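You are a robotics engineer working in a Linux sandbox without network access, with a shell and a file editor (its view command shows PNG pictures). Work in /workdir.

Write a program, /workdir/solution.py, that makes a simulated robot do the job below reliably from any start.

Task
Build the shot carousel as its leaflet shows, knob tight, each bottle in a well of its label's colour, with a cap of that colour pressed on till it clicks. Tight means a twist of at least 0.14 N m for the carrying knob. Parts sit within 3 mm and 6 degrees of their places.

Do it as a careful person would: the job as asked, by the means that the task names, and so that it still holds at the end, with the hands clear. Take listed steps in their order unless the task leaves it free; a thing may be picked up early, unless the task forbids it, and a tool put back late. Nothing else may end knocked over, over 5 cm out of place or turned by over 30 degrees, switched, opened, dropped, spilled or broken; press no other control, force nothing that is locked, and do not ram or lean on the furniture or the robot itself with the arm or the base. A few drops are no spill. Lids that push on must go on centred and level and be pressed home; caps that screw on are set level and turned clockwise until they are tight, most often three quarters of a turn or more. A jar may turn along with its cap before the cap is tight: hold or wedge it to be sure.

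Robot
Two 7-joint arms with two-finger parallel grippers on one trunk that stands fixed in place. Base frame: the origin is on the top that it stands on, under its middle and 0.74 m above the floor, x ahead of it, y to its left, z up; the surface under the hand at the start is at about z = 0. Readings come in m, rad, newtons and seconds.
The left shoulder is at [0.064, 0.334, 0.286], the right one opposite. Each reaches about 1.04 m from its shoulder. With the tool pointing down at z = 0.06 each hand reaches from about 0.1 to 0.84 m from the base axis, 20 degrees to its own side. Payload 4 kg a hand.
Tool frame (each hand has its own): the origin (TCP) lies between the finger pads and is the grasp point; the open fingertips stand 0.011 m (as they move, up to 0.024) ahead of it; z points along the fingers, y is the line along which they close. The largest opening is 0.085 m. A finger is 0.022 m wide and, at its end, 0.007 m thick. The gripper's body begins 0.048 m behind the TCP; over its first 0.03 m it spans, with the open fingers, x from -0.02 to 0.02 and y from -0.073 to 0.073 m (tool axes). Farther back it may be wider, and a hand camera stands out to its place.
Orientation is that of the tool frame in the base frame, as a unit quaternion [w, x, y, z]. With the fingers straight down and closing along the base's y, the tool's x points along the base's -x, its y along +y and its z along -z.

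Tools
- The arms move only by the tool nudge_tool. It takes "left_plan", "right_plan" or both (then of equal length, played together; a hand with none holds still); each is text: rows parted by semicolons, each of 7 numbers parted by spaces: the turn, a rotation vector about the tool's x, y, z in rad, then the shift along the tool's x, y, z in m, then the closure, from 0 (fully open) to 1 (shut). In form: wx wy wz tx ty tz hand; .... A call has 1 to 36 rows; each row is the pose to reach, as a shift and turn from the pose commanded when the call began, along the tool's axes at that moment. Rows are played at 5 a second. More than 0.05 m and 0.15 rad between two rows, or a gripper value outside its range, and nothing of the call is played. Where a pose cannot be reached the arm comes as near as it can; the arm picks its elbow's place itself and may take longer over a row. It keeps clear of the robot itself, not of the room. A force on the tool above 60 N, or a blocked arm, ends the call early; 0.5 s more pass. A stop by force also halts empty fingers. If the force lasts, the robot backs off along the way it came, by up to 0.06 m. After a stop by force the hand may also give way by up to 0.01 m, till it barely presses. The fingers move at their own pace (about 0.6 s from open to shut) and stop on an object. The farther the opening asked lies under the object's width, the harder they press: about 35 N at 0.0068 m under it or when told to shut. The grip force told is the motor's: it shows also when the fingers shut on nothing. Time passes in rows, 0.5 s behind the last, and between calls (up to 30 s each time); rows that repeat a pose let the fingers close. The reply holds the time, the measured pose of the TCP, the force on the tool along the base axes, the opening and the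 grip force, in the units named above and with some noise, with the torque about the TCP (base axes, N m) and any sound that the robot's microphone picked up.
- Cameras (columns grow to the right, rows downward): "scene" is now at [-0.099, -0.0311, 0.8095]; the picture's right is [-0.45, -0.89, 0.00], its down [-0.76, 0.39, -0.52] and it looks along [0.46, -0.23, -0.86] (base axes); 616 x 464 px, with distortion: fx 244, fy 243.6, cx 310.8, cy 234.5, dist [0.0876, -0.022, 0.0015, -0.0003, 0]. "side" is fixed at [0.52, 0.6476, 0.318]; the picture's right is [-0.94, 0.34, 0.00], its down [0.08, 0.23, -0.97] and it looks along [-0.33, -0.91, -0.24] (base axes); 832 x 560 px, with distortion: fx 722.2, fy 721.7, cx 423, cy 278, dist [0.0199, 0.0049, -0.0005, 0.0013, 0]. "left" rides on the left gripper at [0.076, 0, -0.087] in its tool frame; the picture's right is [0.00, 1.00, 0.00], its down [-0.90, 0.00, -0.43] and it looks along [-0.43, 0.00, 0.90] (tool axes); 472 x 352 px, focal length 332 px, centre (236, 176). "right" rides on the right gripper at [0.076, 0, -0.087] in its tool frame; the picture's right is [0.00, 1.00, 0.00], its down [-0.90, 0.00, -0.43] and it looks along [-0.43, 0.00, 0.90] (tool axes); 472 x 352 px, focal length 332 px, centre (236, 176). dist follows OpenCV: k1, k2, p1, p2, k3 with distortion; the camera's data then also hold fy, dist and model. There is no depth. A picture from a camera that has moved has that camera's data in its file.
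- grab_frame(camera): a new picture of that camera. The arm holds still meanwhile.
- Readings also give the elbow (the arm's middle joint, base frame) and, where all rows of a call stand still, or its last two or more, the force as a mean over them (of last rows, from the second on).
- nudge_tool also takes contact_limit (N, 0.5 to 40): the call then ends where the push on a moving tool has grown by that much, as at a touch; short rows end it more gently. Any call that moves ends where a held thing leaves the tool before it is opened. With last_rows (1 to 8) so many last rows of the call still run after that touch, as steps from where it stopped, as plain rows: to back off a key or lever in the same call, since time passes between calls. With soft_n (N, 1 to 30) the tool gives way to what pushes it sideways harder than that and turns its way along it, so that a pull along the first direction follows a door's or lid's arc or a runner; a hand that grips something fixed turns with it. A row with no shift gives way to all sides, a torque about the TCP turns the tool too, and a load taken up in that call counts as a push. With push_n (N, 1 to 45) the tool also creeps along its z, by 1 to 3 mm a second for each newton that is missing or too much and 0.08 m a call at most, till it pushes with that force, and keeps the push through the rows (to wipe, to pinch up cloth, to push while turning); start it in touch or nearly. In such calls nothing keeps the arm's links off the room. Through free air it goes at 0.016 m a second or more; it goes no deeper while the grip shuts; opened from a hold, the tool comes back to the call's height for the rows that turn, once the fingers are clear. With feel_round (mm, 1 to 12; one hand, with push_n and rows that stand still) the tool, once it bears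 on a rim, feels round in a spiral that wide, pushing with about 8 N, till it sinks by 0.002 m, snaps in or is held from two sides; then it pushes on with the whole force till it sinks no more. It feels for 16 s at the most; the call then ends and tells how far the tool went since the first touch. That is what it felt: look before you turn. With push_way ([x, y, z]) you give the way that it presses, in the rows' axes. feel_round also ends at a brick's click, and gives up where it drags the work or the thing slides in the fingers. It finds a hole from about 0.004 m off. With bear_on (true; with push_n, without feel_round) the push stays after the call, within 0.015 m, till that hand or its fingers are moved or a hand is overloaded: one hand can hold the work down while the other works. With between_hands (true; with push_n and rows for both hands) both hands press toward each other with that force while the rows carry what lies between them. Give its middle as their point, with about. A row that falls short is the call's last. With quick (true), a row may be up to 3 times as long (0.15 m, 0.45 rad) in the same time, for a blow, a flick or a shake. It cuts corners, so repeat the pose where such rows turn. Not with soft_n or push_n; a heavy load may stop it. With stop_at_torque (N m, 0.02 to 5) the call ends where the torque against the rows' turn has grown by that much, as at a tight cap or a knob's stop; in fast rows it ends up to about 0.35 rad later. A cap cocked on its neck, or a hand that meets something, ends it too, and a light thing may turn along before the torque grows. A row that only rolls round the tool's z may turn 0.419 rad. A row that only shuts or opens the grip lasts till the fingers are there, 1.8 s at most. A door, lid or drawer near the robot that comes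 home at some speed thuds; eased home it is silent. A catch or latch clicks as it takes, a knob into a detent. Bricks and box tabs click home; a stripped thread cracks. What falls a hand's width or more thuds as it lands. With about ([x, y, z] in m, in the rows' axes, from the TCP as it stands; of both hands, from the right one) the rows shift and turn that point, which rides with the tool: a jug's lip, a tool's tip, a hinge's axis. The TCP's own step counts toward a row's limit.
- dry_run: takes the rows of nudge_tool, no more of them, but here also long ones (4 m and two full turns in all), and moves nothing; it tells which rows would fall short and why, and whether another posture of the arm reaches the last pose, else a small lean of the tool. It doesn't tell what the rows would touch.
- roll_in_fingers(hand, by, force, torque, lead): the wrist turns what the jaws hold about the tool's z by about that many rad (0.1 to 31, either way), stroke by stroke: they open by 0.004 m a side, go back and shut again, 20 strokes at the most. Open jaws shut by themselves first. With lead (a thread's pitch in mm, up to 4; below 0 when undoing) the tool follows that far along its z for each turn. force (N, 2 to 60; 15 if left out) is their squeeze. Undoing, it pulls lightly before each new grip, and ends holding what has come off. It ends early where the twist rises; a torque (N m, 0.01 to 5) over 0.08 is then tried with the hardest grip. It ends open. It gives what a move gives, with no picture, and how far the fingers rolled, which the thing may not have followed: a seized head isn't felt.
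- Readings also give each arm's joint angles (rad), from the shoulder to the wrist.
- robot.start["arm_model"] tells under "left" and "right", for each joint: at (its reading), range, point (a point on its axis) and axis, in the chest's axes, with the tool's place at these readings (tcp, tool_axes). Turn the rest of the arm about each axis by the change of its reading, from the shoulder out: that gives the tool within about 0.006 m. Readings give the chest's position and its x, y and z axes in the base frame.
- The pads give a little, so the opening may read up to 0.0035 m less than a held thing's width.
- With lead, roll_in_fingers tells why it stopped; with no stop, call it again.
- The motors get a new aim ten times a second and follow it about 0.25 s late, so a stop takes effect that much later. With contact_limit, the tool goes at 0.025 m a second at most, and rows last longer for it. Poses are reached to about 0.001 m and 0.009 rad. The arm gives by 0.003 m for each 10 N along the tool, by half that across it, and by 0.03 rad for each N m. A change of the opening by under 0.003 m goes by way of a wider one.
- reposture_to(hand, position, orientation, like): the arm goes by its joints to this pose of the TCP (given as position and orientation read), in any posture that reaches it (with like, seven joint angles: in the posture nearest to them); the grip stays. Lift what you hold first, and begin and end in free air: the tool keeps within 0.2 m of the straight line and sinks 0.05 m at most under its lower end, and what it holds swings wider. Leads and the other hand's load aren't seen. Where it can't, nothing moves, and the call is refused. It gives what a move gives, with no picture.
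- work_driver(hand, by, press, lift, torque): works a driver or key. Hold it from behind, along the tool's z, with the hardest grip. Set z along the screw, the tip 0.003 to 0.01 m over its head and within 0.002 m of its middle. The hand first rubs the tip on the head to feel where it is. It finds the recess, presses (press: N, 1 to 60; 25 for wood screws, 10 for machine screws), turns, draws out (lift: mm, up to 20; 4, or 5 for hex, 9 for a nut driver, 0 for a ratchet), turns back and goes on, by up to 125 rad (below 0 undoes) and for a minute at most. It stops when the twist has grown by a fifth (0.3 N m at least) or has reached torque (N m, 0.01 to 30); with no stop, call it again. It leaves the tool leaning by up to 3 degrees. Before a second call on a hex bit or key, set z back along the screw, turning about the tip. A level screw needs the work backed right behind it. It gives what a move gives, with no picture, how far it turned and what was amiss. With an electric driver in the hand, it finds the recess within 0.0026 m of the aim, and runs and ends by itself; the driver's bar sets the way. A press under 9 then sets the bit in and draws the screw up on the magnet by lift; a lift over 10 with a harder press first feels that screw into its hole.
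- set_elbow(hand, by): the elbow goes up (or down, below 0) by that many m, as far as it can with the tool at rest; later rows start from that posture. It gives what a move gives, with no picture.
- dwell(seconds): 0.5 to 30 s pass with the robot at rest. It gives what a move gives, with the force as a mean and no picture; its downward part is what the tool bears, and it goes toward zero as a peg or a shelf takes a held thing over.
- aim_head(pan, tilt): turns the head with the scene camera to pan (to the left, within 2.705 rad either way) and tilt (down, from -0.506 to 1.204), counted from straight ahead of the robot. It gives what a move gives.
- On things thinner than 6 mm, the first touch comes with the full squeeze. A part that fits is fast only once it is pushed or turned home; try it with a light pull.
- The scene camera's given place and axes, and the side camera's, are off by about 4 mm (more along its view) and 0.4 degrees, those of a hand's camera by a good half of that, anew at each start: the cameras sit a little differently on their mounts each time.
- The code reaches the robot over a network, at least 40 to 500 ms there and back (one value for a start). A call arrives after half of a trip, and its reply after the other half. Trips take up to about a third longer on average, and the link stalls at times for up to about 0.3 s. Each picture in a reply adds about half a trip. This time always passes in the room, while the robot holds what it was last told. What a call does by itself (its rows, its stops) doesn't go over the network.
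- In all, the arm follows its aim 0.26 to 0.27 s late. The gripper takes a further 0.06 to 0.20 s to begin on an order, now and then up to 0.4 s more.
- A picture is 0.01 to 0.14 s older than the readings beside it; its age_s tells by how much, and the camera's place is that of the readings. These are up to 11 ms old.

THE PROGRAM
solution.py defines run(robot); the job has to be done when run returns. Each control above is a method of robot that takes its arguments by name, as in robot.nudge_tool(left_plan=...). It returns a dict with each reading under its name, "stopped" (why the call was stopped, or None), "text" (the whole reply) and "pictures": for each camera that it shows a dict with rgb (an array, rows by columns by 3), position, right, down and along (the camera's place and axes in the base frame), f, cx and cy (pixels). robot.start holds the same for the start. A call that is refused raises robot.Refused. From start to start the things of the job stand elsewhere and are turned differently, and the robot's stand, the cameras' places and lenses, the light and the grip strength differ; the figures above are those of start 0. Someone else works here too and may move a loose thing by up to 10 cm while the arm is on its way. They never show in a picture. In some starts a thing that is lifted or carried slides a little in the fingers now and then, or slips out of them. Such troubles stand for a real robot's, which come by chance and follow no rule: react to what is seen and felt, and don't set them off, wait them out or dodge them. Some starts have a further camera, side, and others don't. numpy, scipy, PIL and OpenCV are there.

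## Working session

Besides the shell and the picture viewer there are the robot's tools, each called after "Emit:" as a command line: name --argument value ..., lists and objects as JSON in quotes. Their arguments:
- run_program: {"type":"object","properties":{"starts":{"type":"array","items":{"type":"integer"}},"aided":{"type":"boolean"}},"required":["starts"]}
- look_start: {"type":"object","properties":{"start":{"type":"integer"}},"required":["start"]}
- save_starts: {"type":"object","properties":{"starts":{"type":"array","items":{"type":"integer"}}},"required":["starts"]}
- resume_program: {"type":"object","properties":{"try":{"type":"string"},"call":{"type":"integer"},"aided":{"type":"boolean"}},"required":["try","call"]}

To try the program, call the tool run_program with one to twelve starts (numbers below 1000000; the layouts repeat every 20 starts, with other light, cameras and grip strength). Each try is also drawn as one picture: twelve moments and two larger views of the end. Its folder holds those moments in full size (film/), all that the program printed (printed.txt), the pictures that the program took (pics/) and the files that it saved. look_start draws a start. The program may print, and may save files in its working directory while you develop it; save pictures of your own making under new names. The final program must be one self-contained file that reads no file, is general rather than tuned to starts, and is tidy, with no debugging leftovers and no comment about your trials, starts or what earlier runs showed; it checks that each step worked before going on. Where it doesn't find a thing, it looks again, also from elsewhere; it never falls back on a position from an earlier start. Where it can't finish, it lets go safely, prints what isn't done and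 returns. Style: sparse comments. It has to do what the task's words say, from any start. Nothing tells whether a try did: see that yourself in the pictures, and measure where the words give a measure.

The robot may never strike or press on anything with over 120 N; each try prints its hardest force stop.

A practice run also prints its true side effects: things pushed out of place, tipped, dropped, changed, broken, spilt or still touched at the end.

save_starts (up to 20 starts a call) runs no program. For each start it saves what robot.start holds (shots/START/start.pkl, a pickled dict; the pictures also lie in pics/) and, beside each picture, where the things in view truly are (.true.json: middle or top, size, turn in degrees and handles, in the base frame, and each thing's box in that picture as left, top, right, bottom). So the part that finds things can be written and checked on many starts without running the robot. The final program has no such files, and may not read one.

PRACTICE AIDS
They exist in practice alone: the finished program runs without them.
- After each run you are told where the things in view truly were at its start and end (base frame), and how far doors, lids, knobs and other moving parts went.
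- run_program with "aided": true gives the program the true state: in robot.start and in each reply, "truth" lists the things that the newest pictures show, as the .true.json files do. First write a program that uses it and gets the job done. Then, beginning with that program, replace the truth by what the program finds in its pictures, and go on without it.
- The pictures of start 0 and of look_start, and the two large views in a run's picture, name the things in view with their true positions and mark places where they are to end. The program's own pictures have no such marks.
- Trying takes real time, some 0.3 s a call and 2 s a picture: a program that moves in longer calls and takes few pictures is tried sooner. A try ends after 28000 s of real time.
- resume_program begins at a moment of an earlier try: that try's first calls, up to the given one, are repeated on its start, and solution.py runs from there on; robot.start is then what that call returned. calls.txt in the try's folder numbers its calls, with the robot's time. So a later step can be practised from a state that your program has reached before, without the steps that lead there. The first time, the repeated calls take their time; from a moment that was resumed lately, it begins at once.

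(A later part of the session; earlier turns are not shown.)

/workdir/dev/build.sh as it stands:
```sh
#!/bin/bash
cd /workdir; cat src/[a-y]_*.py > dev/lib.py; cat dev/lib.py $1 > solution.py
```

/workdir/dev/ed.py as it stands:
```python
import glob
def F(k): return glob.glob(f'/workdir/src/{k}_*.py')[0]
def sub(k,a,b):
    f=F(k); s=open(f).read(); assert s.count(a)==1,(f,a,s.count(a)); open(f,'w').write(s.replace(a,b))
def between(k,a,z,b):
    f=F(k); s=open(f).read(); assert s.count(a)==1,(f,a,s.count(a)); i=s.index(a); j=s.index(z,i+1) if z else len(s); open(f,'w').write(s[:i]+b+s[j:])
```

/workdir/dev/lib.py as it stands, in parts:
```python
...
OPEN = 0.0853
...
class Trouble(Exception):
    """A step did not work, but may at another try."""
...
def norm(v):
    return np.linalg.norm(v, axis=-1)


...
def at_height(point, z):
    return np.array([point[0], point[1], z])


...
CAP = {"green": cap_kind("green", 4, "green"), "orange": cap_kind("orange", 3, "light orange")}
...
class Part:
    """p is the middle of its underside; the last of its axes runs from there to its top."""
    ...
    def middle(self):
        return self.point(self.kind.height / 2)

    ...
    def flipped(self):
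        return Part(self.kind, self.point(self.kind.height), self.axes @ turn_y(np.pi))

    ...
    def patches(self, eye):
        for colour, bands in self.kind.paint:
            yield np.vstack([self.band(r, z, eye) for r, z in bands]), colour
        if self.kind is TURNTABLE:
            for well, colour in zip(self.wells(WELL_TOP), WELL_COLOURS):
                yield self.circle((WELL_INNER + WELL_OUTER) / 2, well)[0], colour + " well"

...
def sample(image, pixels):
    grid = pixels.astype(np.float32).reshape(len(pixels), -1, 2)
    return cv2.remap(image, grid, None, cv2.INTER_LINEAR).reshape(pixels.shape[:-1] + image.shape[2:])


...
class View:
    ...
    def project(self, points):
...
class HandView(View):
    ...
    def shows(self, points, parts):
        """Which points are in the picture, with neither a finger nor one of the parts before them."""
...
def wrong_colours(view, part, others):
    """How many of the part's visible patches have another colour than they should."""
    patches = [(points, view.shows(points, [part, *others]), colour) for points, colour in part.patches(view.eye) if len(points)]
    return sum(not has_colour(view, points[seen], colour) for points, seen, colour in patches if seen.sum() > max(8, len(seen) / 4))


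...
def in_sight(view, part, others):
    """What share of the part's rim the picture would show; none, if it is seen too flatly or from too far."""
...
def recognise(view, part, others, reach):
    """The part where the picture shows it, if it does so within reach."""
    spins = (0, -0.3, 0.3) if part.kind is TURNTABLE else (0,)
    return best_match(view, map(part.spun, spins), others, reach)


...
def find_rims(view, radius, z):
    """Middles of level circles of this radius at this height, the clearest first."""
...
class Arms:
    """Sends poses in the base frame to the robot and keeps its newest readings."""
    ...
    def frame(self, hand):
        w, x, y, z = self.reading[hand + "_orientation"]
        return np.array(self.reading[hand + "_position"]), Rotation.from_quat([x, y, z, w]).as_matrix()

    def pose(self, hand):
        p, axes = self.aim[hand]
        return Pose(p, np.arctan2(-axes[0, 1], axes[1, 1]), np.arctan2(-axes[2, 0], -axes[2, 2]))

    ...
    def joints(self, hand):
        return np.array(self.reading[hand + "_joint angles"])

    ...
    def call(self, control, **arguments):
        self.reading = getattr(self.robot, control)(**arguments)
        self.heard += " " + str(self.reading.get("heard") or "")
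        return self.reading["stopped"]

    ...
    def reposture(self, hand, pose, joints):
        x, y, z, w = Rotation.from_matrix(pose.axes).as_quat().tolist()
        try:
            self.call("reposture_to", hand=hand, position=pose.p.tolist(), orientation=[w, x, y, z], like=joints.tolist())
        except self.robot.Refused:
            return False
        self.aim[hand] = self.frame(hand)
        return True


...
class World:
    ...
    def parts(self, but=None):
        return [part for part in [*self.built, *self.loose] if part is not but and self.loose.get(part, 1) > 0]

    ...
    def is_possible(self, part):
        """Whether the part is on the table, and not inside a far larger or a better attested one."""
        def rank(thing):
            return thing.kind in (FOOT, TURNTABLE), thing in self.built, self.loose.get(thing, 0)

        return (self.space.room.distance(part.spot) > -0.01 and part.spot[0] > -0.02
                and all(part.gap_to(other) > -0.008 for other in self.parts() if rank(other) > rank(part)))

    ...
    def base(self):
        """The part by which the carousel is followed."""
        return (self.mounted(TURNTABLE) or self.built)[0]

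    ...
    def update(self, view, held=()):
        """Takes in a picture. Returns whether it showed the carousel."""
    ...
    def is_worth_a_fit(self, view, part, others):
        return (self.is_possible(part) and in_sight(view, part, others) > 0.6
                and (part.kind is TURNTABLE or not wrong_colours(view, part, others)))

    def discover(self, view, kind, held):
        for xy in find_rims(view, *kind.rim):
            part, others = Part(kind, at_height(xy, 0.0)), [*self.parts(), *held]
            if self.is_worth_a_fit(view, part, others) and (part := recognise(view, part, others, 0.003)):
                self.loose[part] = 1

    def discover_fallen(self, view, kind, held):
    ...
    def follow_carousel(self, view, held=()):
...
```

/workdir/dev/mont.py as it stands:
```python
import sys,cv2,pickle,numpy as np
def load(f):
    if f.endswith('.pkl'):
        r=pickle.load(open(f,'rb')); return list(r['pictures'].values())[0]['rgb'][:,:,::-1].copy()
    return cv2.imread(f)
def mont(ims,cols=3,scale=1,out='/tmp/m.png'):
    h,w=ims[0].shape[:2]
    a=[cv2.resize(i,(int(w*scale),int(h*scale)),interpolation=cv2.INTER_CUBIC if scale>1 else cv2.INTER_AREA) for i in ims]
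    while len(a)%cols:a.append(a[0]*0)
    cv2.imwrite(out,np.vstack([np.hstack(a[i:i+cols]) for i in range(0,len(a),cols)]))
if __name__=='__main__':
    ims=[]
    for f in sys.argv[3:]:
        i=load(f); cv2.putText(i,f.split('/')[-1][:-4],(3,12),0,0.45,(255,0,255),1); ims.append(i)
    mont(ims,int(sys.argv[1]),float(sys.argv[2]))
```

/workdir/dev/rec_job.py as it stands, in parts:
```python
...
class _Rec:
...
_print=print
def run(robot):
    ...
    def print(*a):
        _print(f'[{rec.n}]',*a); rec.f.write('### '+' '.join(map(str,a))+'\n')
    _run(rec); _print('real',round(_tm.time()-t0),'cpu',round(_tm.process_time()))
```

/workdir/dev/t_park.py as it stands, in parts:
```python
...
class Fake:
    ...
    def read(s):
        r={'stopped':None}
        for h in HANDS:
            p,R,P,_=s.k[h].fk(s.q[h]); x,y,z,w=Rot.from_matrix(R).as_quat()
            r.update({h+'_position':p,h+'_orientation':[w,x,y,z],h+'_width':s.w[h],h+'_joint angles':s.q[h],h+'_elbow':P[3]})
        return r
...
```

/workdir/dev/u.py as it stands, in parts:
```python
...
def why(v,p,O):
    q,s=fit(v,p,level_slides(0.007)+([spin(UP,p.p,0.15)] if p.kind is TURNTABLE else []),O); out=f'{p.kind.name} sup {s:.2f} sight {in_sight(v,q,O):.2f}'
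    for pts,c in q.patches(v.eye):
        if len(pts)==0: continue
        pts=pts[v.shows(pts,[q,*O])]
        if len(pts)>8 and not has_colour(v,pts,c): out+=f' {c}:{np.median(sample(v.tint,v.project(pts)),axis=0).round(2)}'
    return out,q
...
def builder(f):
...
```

View /tmp/m.png

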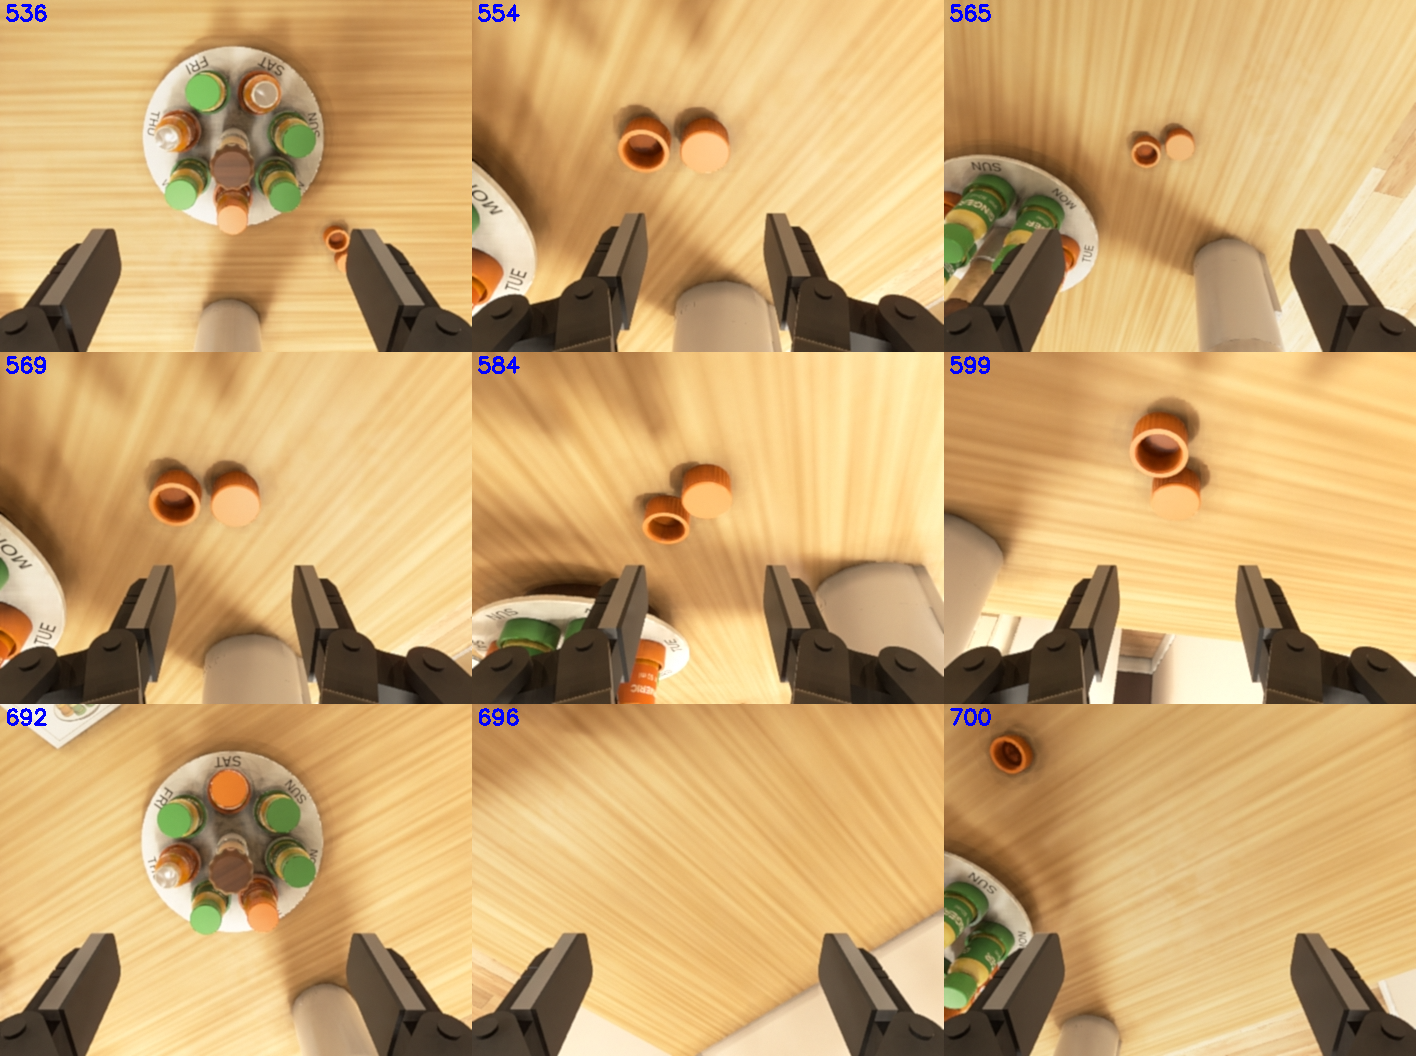

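View /workdir/runs/025_start55/film.png

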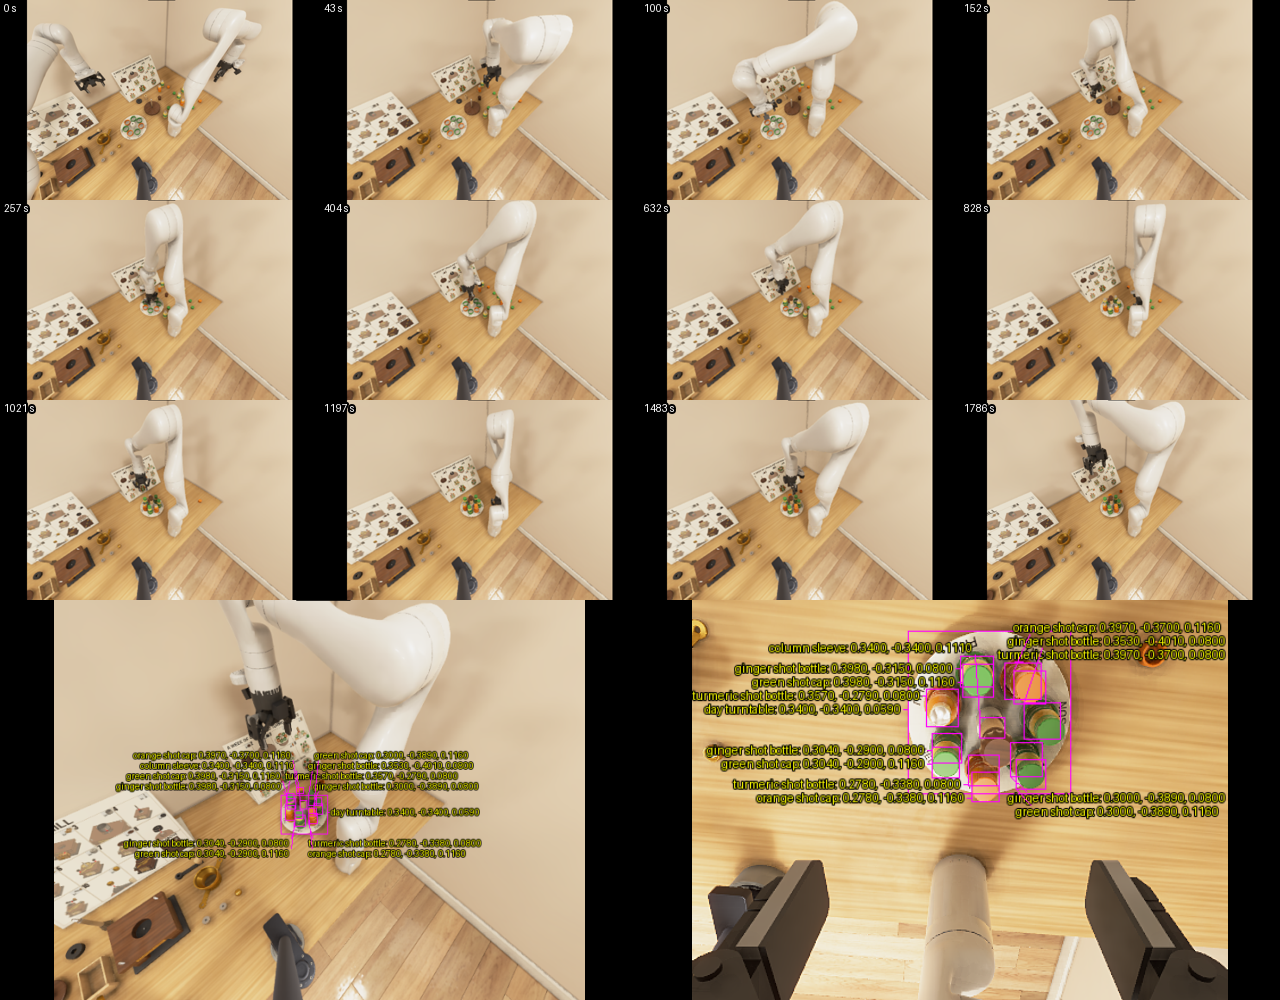

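```bash
cd /workdir && cat > /tmp/d5.py <<'E'
from u import *
k=CAP['orange']
for f in sorted(glob.glob('/workdir/runs/025_start55/g*.pkl')):
    n=int(f[-8:-4])
    if n<536 or 640<n<690: continue
    b=builder(f); w=b.world; v=b.view; O=w.parts()
    for xy in find_rims(v,*k.rim):
        if norm(xy-[.197,-.47])<.02 and n<640 or n>690 and norm(xy-[.45,-.53])<.06:
            p=Part(k,at_height(xy,0.)); print(n,xy.round(3),'poss',w.is_possible(p),why(v,p,O)[0][10:],'|',why(v,p.flipped(),O)[0][10:]); break
E
dev/py /tmp/d5.py
```

```text
536 [ 0.207 -0.478] poss True  sup 0.46 sight 1.00 |  sup 0.69 sight 1.00
541 [ 0.185 -0.457] poss True  sup 0.23 sight 0.57 |  sup 0.12 sight 0.80 orange:[0.02 0.03 0.01]
546 [ 0.209 -0.477] poss True  sup 0.62 sight 0.50 light orange:[-0.82  0.23  0.59] |  sup 0.65 sight 0.43
550 [ 0.207 -0.479] poss True  sup 0.42 sight 1.00 light orange:[-0.75  0.34  0.01] |  sup 0.67 sight 1.00
554 [ 0.206 -0.479] poss True  sup 0.61 sight 1.00 light orange:[-1.03  0.35  0.69] |  sup 0.81 sight 1.00
561 [ 0.208 -0.479] poss True  sup 0.49 sight 0.70 light orange:[-0.76  0.38  0.31] |  sup 0.69 sight 1.00
565 [ 0.205 -0.48 ] poss True  sup 0.57 sight 1.00 |  sup 0.72 sight 1.00
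569 [ 0.206 -0.479] poss True  sup 0.61 sight 1.00 light orange:[-1.03  0.37  0.64] |  sup 0.78 sight 1.00
576 [ 0.208 -0.478] poss True  sup 0.56 sight 0.80 light orange:[-0.75  0.38  0.33] |  sup 0.69 sight 1.00
580 [ 0.206 -0.48 ] poss True  sup 0.56 sight 1.00 |  sup 0.70 sight 1.00
584 [ 0.207 -0.477] poss True  sup 0.64 sight 1.00 light orange:[-1.18  0.33  0.95] |  sup 0.74 sight 0.93
591 [ 0.207 -0.476] poss True  sup 0.57 sight 0.83 |  sup 0.72 sight 1.00
595 [ 0.206 -0.473] poss True  sup 0.62 sight 1.00 light orange:[-0.96  0.33  0.49] |  sup 0.74 sight 1.00
599 [ 0.207 -0.479] poss True  sup 0.54 sight 1.00 light orange:[-0.98  0.4   0.51] |  sup 0.73 sight 1.00
620 [ 0.207 -0.479] poss True  sup 0.45 sight 1.00 |  sup 0.65 sight 1.00
624 [ 0.208 -0.477] poss True  sup 0.44 sight 1.00 |  sup 0.64 sight 1.00
632 [ 0.211 -0.464] poss True  sup 0.44 sight 0.63 |  sup 0.29 sight 1.00
636 [ 0.208 -0.478] poss True  sup 0.40 sight 1.00 |  sup 0.64 sight 1.00
700 [ 0.44  -0.543] poss True  sup 0.65 sight 1.00 light orange:[-1.56  0.5   0.7 ] |  sup 0.79 sight 1.00
712 [ 0.442 -0.538] poss True  sup 0.56 sight 1.00 light orange:[-1.13  0.31  1.18] |  sup 0.69 sight 1.00
717 [ 0.443 -0.54 ] poss True  sup 0.63 sight 1.00 light orange:[-0.96  0.43  0.43] |  sup 0.75 sight 1.00
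721 [ 0.446 -0.528] poss True  sup 0.39 sight 0.80 light orange:[-0.76  0.27  0.75] |  sup 0.46 sight 1.00
725 [ 0.441 -0.542] poss True  sup 0.64 sight 1.00 light orange:[-1.05  0.35  0.78] |  sup 0.77 sight 1.00
729 [ 0.471 -0.571] poss True  sup 0.00 sight 0.00 |  sup 0.00 sight 0.00
742 [ 0.438 -0.538] poss True  sup 0.62 sight 1.00 light orange:[-0.8   0.37  0.51] |  sup 0.73 sight 1.00
746 [ 0.443 -0.539] poss True  sup 0.52 sight 1.00 light orange:[-0.81  0.39  0.31] |  sup 0.65 sight 1.00
750 [ 0.438 -0.538] poss True  sup 0.57 sight 0.17 |  sup 0.64 sight 0.47
754 [ 0.438 -0.542] poss True  sup 0.62 sight 1.00 light orange:[-1.38  0.43  0.76] |  sup 0.72 sight 1.00
778 [ 0.442 -0.539] poss True  sup 0.49 sight 1.00 light orange:[-0.86  0.4   0.37] |  sup 0.70 sight 1.00
782 [ 0.442 -0.538] poss True  sup 0.50 sight 1.00 light orange:[-0.78  0.4   0.24] |  sup 0.66 sight 1.00
786 [ 0.443 -0.541] poss True  sup 0.60 sight 1.00 light orange:[-1.36  0.47  0.7 ] |  sup 0.66 sight 1.00
790 [ 0.442 -0.542] poss True  sup 0.63 sight 1.00 light orange:[-1.53  0.5   0.72] |  sup 0.73 sight 1.00
802 [ 0.435 -0.494] poss True  sup 0.82 sight 0.23 |  sup 0.62 sight 0.00 light orange:[-0.3  -0.28  0.17]
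807 [ 0.498 -0.498] poss True  sup 0.00 sight 0.00 |  sup 0.00 sight 0.00
812 [ 0.445 -0.539] poss True  sup 0.54 sight 1.00 light orange:[-1.22  0.3   1.29] |  sup 0.65 sight 1.00
816 [ 0.441 -0.542] poss True  sup 0.61 sight 1.00 light orange:[-1.1   0.38  0.69] |  sup 0.73 sight 1.00
820 [ 0.443 -0.541] poss True  sup 0.64 sight 1.00 light orange:[-1.11  0.45  0.58] |  sup 0.74 sight 1.00
824 [ 0.444 -0.541] poss True  sup 0.67 sight 1.00 light orange:[-1.11  0.24  1.37] |  sup 0.72 sight 1.00
828 [ 0.439 -0.542] poss True  sup 0.64 sight 1.00 light orange:[-0.9   0.36  0.68] |  sup 0.76 sight 1.00
832 [ 0.443 -0.542] poss True  sup 0.64 sight 1.00 light orange:[-0.94  0.42  0.43] |  sup 0.74 sight 1.00
836 [ 0.438 -0.537] poss True  sup 0.56 sight 1.00 light orange:[-0.91  0.31  0.43] |  sup 0.73 sight 1.00
840 [ 0.439 -0.543] poss True  sup 0.64 sight 1.00 light orange:[-1.04  0.37  0.62] |  sup 0.73 sight 1.00
844 [ 0.438 -0.542] poss True  sup 0.50 sight 1.00 light orange:[-0.87  0.29  0.92] |  sup 0.68 sight 1.00
848 [ 0.441 -0.542] poss True  sup 0.64 sight 1.00 light orange:[-0.94  0.33  0.69] |  sup 0.74 sight 1.00
852 [ 0.443 -0.541] poss True  sup 0.51 sight 1.00 light orange:[-0.9   0.39  0.28] |  sup 0.77 sight 1.00
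856 [ 0.443 -0.538] poss True  sup 0.46 sight 0.00 light orange:[-1.1   0.24  1.37] |  sup 0.60 sight 0.00
```

```bash
cd /workdir && PYTHONPATH=dev python3 - <<'E'
from ed import *
sub('g','''            part, others = Part(kind, at_height(xy, 0.0)), [*self.parts(), *held]
            if self.is_worth_a_fit(view, part, others) and (part := recognise(view, part, others, 0.003)):
                self.loose[part] = 1
''','''            upright, others = Part(kind, at_height(xy, 0.0)), [*self.parts(), *held]
            for seed in [upright] + [upright.flipped()] * bool(self.built and kind in CAP.values()):
                if self.is_worth_a_fit(view, seed, others) and (part := recognise(view, seed, others, 0.003)):
                    self.loose[part] = 1
''')
sub('e','''            self.call("reposture_to", hand=hand, position=pose.p.tolist(), orientation=[w, x, y, z], like=joints.tolist())
        except self.robot.Refused:
            return False
        self.aim[hand] = self.frame(hand)
''','''            stopped = self.call("reposture_to", hand=hand, position=pose.p.tolist(), orientation=[w, x, y, z], like=joints.tolist())
        except self.robot.Refused:
            return False
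        self.aim[hand] = self.frame(hand)
        if stopped:
            raise Trouble(f"the {hand} hand was stopped on its way")
''')
E
cat > dev/stress_job.py <<'E'


# practice only: opens the fingers now and then during a lift or carry, to exercise the recovery
import os as _os
_rng=np.random.default_rng(int(_os.getcwd().split('_start')[1]))
_plan=Arms.plan
def _dropping(self,hand,rows):
    k=_plan(self,hand,rows); fr=_sys._getframe(1); st=[]; b=None
    while fr:
        st.append(fr.f_code.co_name)
        if isinstance(fr.f_locals.get('self'),Builder): b=fr.f_locals['self']
        fr=fr.f_back
    if st[0]=='play' and b.held and len(rows)>4 and 'add' in st and ('carry' in st or st[3]=='pick') and _rng.uniform()<0.16:
        R=[r.split() for r in k[hand+'_plan'].split('; ')]; i=_rng.integers(0,len(R)-2)
        for r in R[i:i+3]: r[-1]=f'{max(0,1-(b.origin.grip_width+0.012)/OPEN):.3f}'
        R=(R+[R[-1][:6]+['1']]*5)[:36]; R[-1][-1]='1'
        print(f'DROP {b.held.kind.name} {"carry" if "carry" in st else "lift"} {i}/{len(rows)}')
        return {hand+'_plan':'; '.join(map(' '.join,R))}
    return k
Arms.plan=_dropping
E
python3 - <<'E'
s=open('/workdir/dev/rec_job.py').read()
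s=s.replace("""        _print(f'[{rec.n}]',*a); rec.f""","""        if 'Trying' not in a[0] and 'DROP' not in a[0]: _print(f'[{rec.n}]',*a)
        rec.f""")
open('/workdir/dev/rec_job.py','w').write(s)
E
cat > dev/ev <<'E'
#!/usr/bin/env python3
import sys,glob,re
for d in sorted(glob.glob(f'/workdir/runs/{sys.argv[1]}*')):
    out=[]; n=''
    for l in open(d+'/log.txt'):
        if l.startswith('###'):
            t=l[4:].strip().rstrip('.').replace('Trying again: ','').replace('the ','').replace(' has slipped out of fingers',' slip').replace(' bottle','')
            if 'stopped on its way' in t and 'held thing' in prev or t.endswith(' slip') and out and 'DROP' in out[-1]: continue
            out.append(f'{n} {t}')
        else: n=l.split()[0]; prev=l
    print(d.split('start')[1]+':','; '.join(out))
E
chmod +x dev/ev; dev/ev 025_start55
cat > /tmp/d6.py <<'E'
from u import *
for n in (536,554,700,712):
    b=builder(f'/workdir/runs/025_start55/g{n:04d}.pkl'); w=b.world; w.update(b.view); print(n,[(p.kind.name[:4],p.stance,p.middle[:2].round(3),v) for p,v in w.loose.items()])
E
dev/py /tmp/d6.py; dev/build.sh "dev/rec_job.py dev/stress_job.py"; rm -rf /tmp/src026; cp -r src /tmp/src026
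```

```text
55: 313 ginger slip; 491 orange cap slip; 531 orange cap slip; 555 fingers met something at orange cap; 570 fingers met something at orange cap; 585 fingers met something at orange cap; 687 orange cap slip; 856 Stopping: no loose orange cap was found; 860 Not done: 1 x orange cap not in place
536 [('oran', 1, array([ 0.175, -0.497]), 24), ('oran', -1, array([ 0.205, -0.477]), 1)]
554 [('oran', 1, array([ 0.172, -0.495]), 27), ('oran', -1, array([ 0.205, -0.478]), 1)]
700 [('oran', 1, array([ 0.359, -0.283]), 0)]
712 [('oran', -1, array([ 0.441, -0.54 ]), 1)]
```

```bash
cd /workdir && cat > /tmp/d6.py <<'E'
from u import *
b=builder(f'/workdir/runs/025_start55/g0700.pkl'); w=b.world; v=b.view; k=CAP['orange']
print(w.base().p); print(w.follow_carousel(v), w.base().p)
for xy in find_rims(v,*k.rim)[:3]:
    p=Part(k,at_height(xy,0.)).flipped(); O=w.parts(); print(xy,w.is_possible(p),in_sight(v,p,O),wrong_colours(v,p,O),recognise(v,p,O,.003) is not None)
    for pts,c in p.patches(v.eye):
        s=v.shows(pts,[p,*O]) if len(pts) else []
        print('  ',c,len(pts),np.sum(s),np.sum(s) and np.median(sample(v.tint,v.project(pts[s])),axis=0).round(2))
E
dev/py /tmp/d6.py
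```

```text
[ 0.3409 -0.3403  0.032 ]
False [ 0.3409 -0.3403  0.032 ]
[ 0.44   -0.5426] True 1.0 1 True
   light orange 34 34 [-0.7   0.29  0.77]
   orange 10 10 [-1.11  0.3   0.59]
[ 0.4389 -0.5478] True 1.0 1 False
   light orange 34 34 [-1.07  0.31  0.75]
   orange 10 10 [-0.71  0.12  0.1 ]
[ 0.2687 -0.3055] False 0.0 0 False
   light orange 34 0 0
   orange 14 0 0
```

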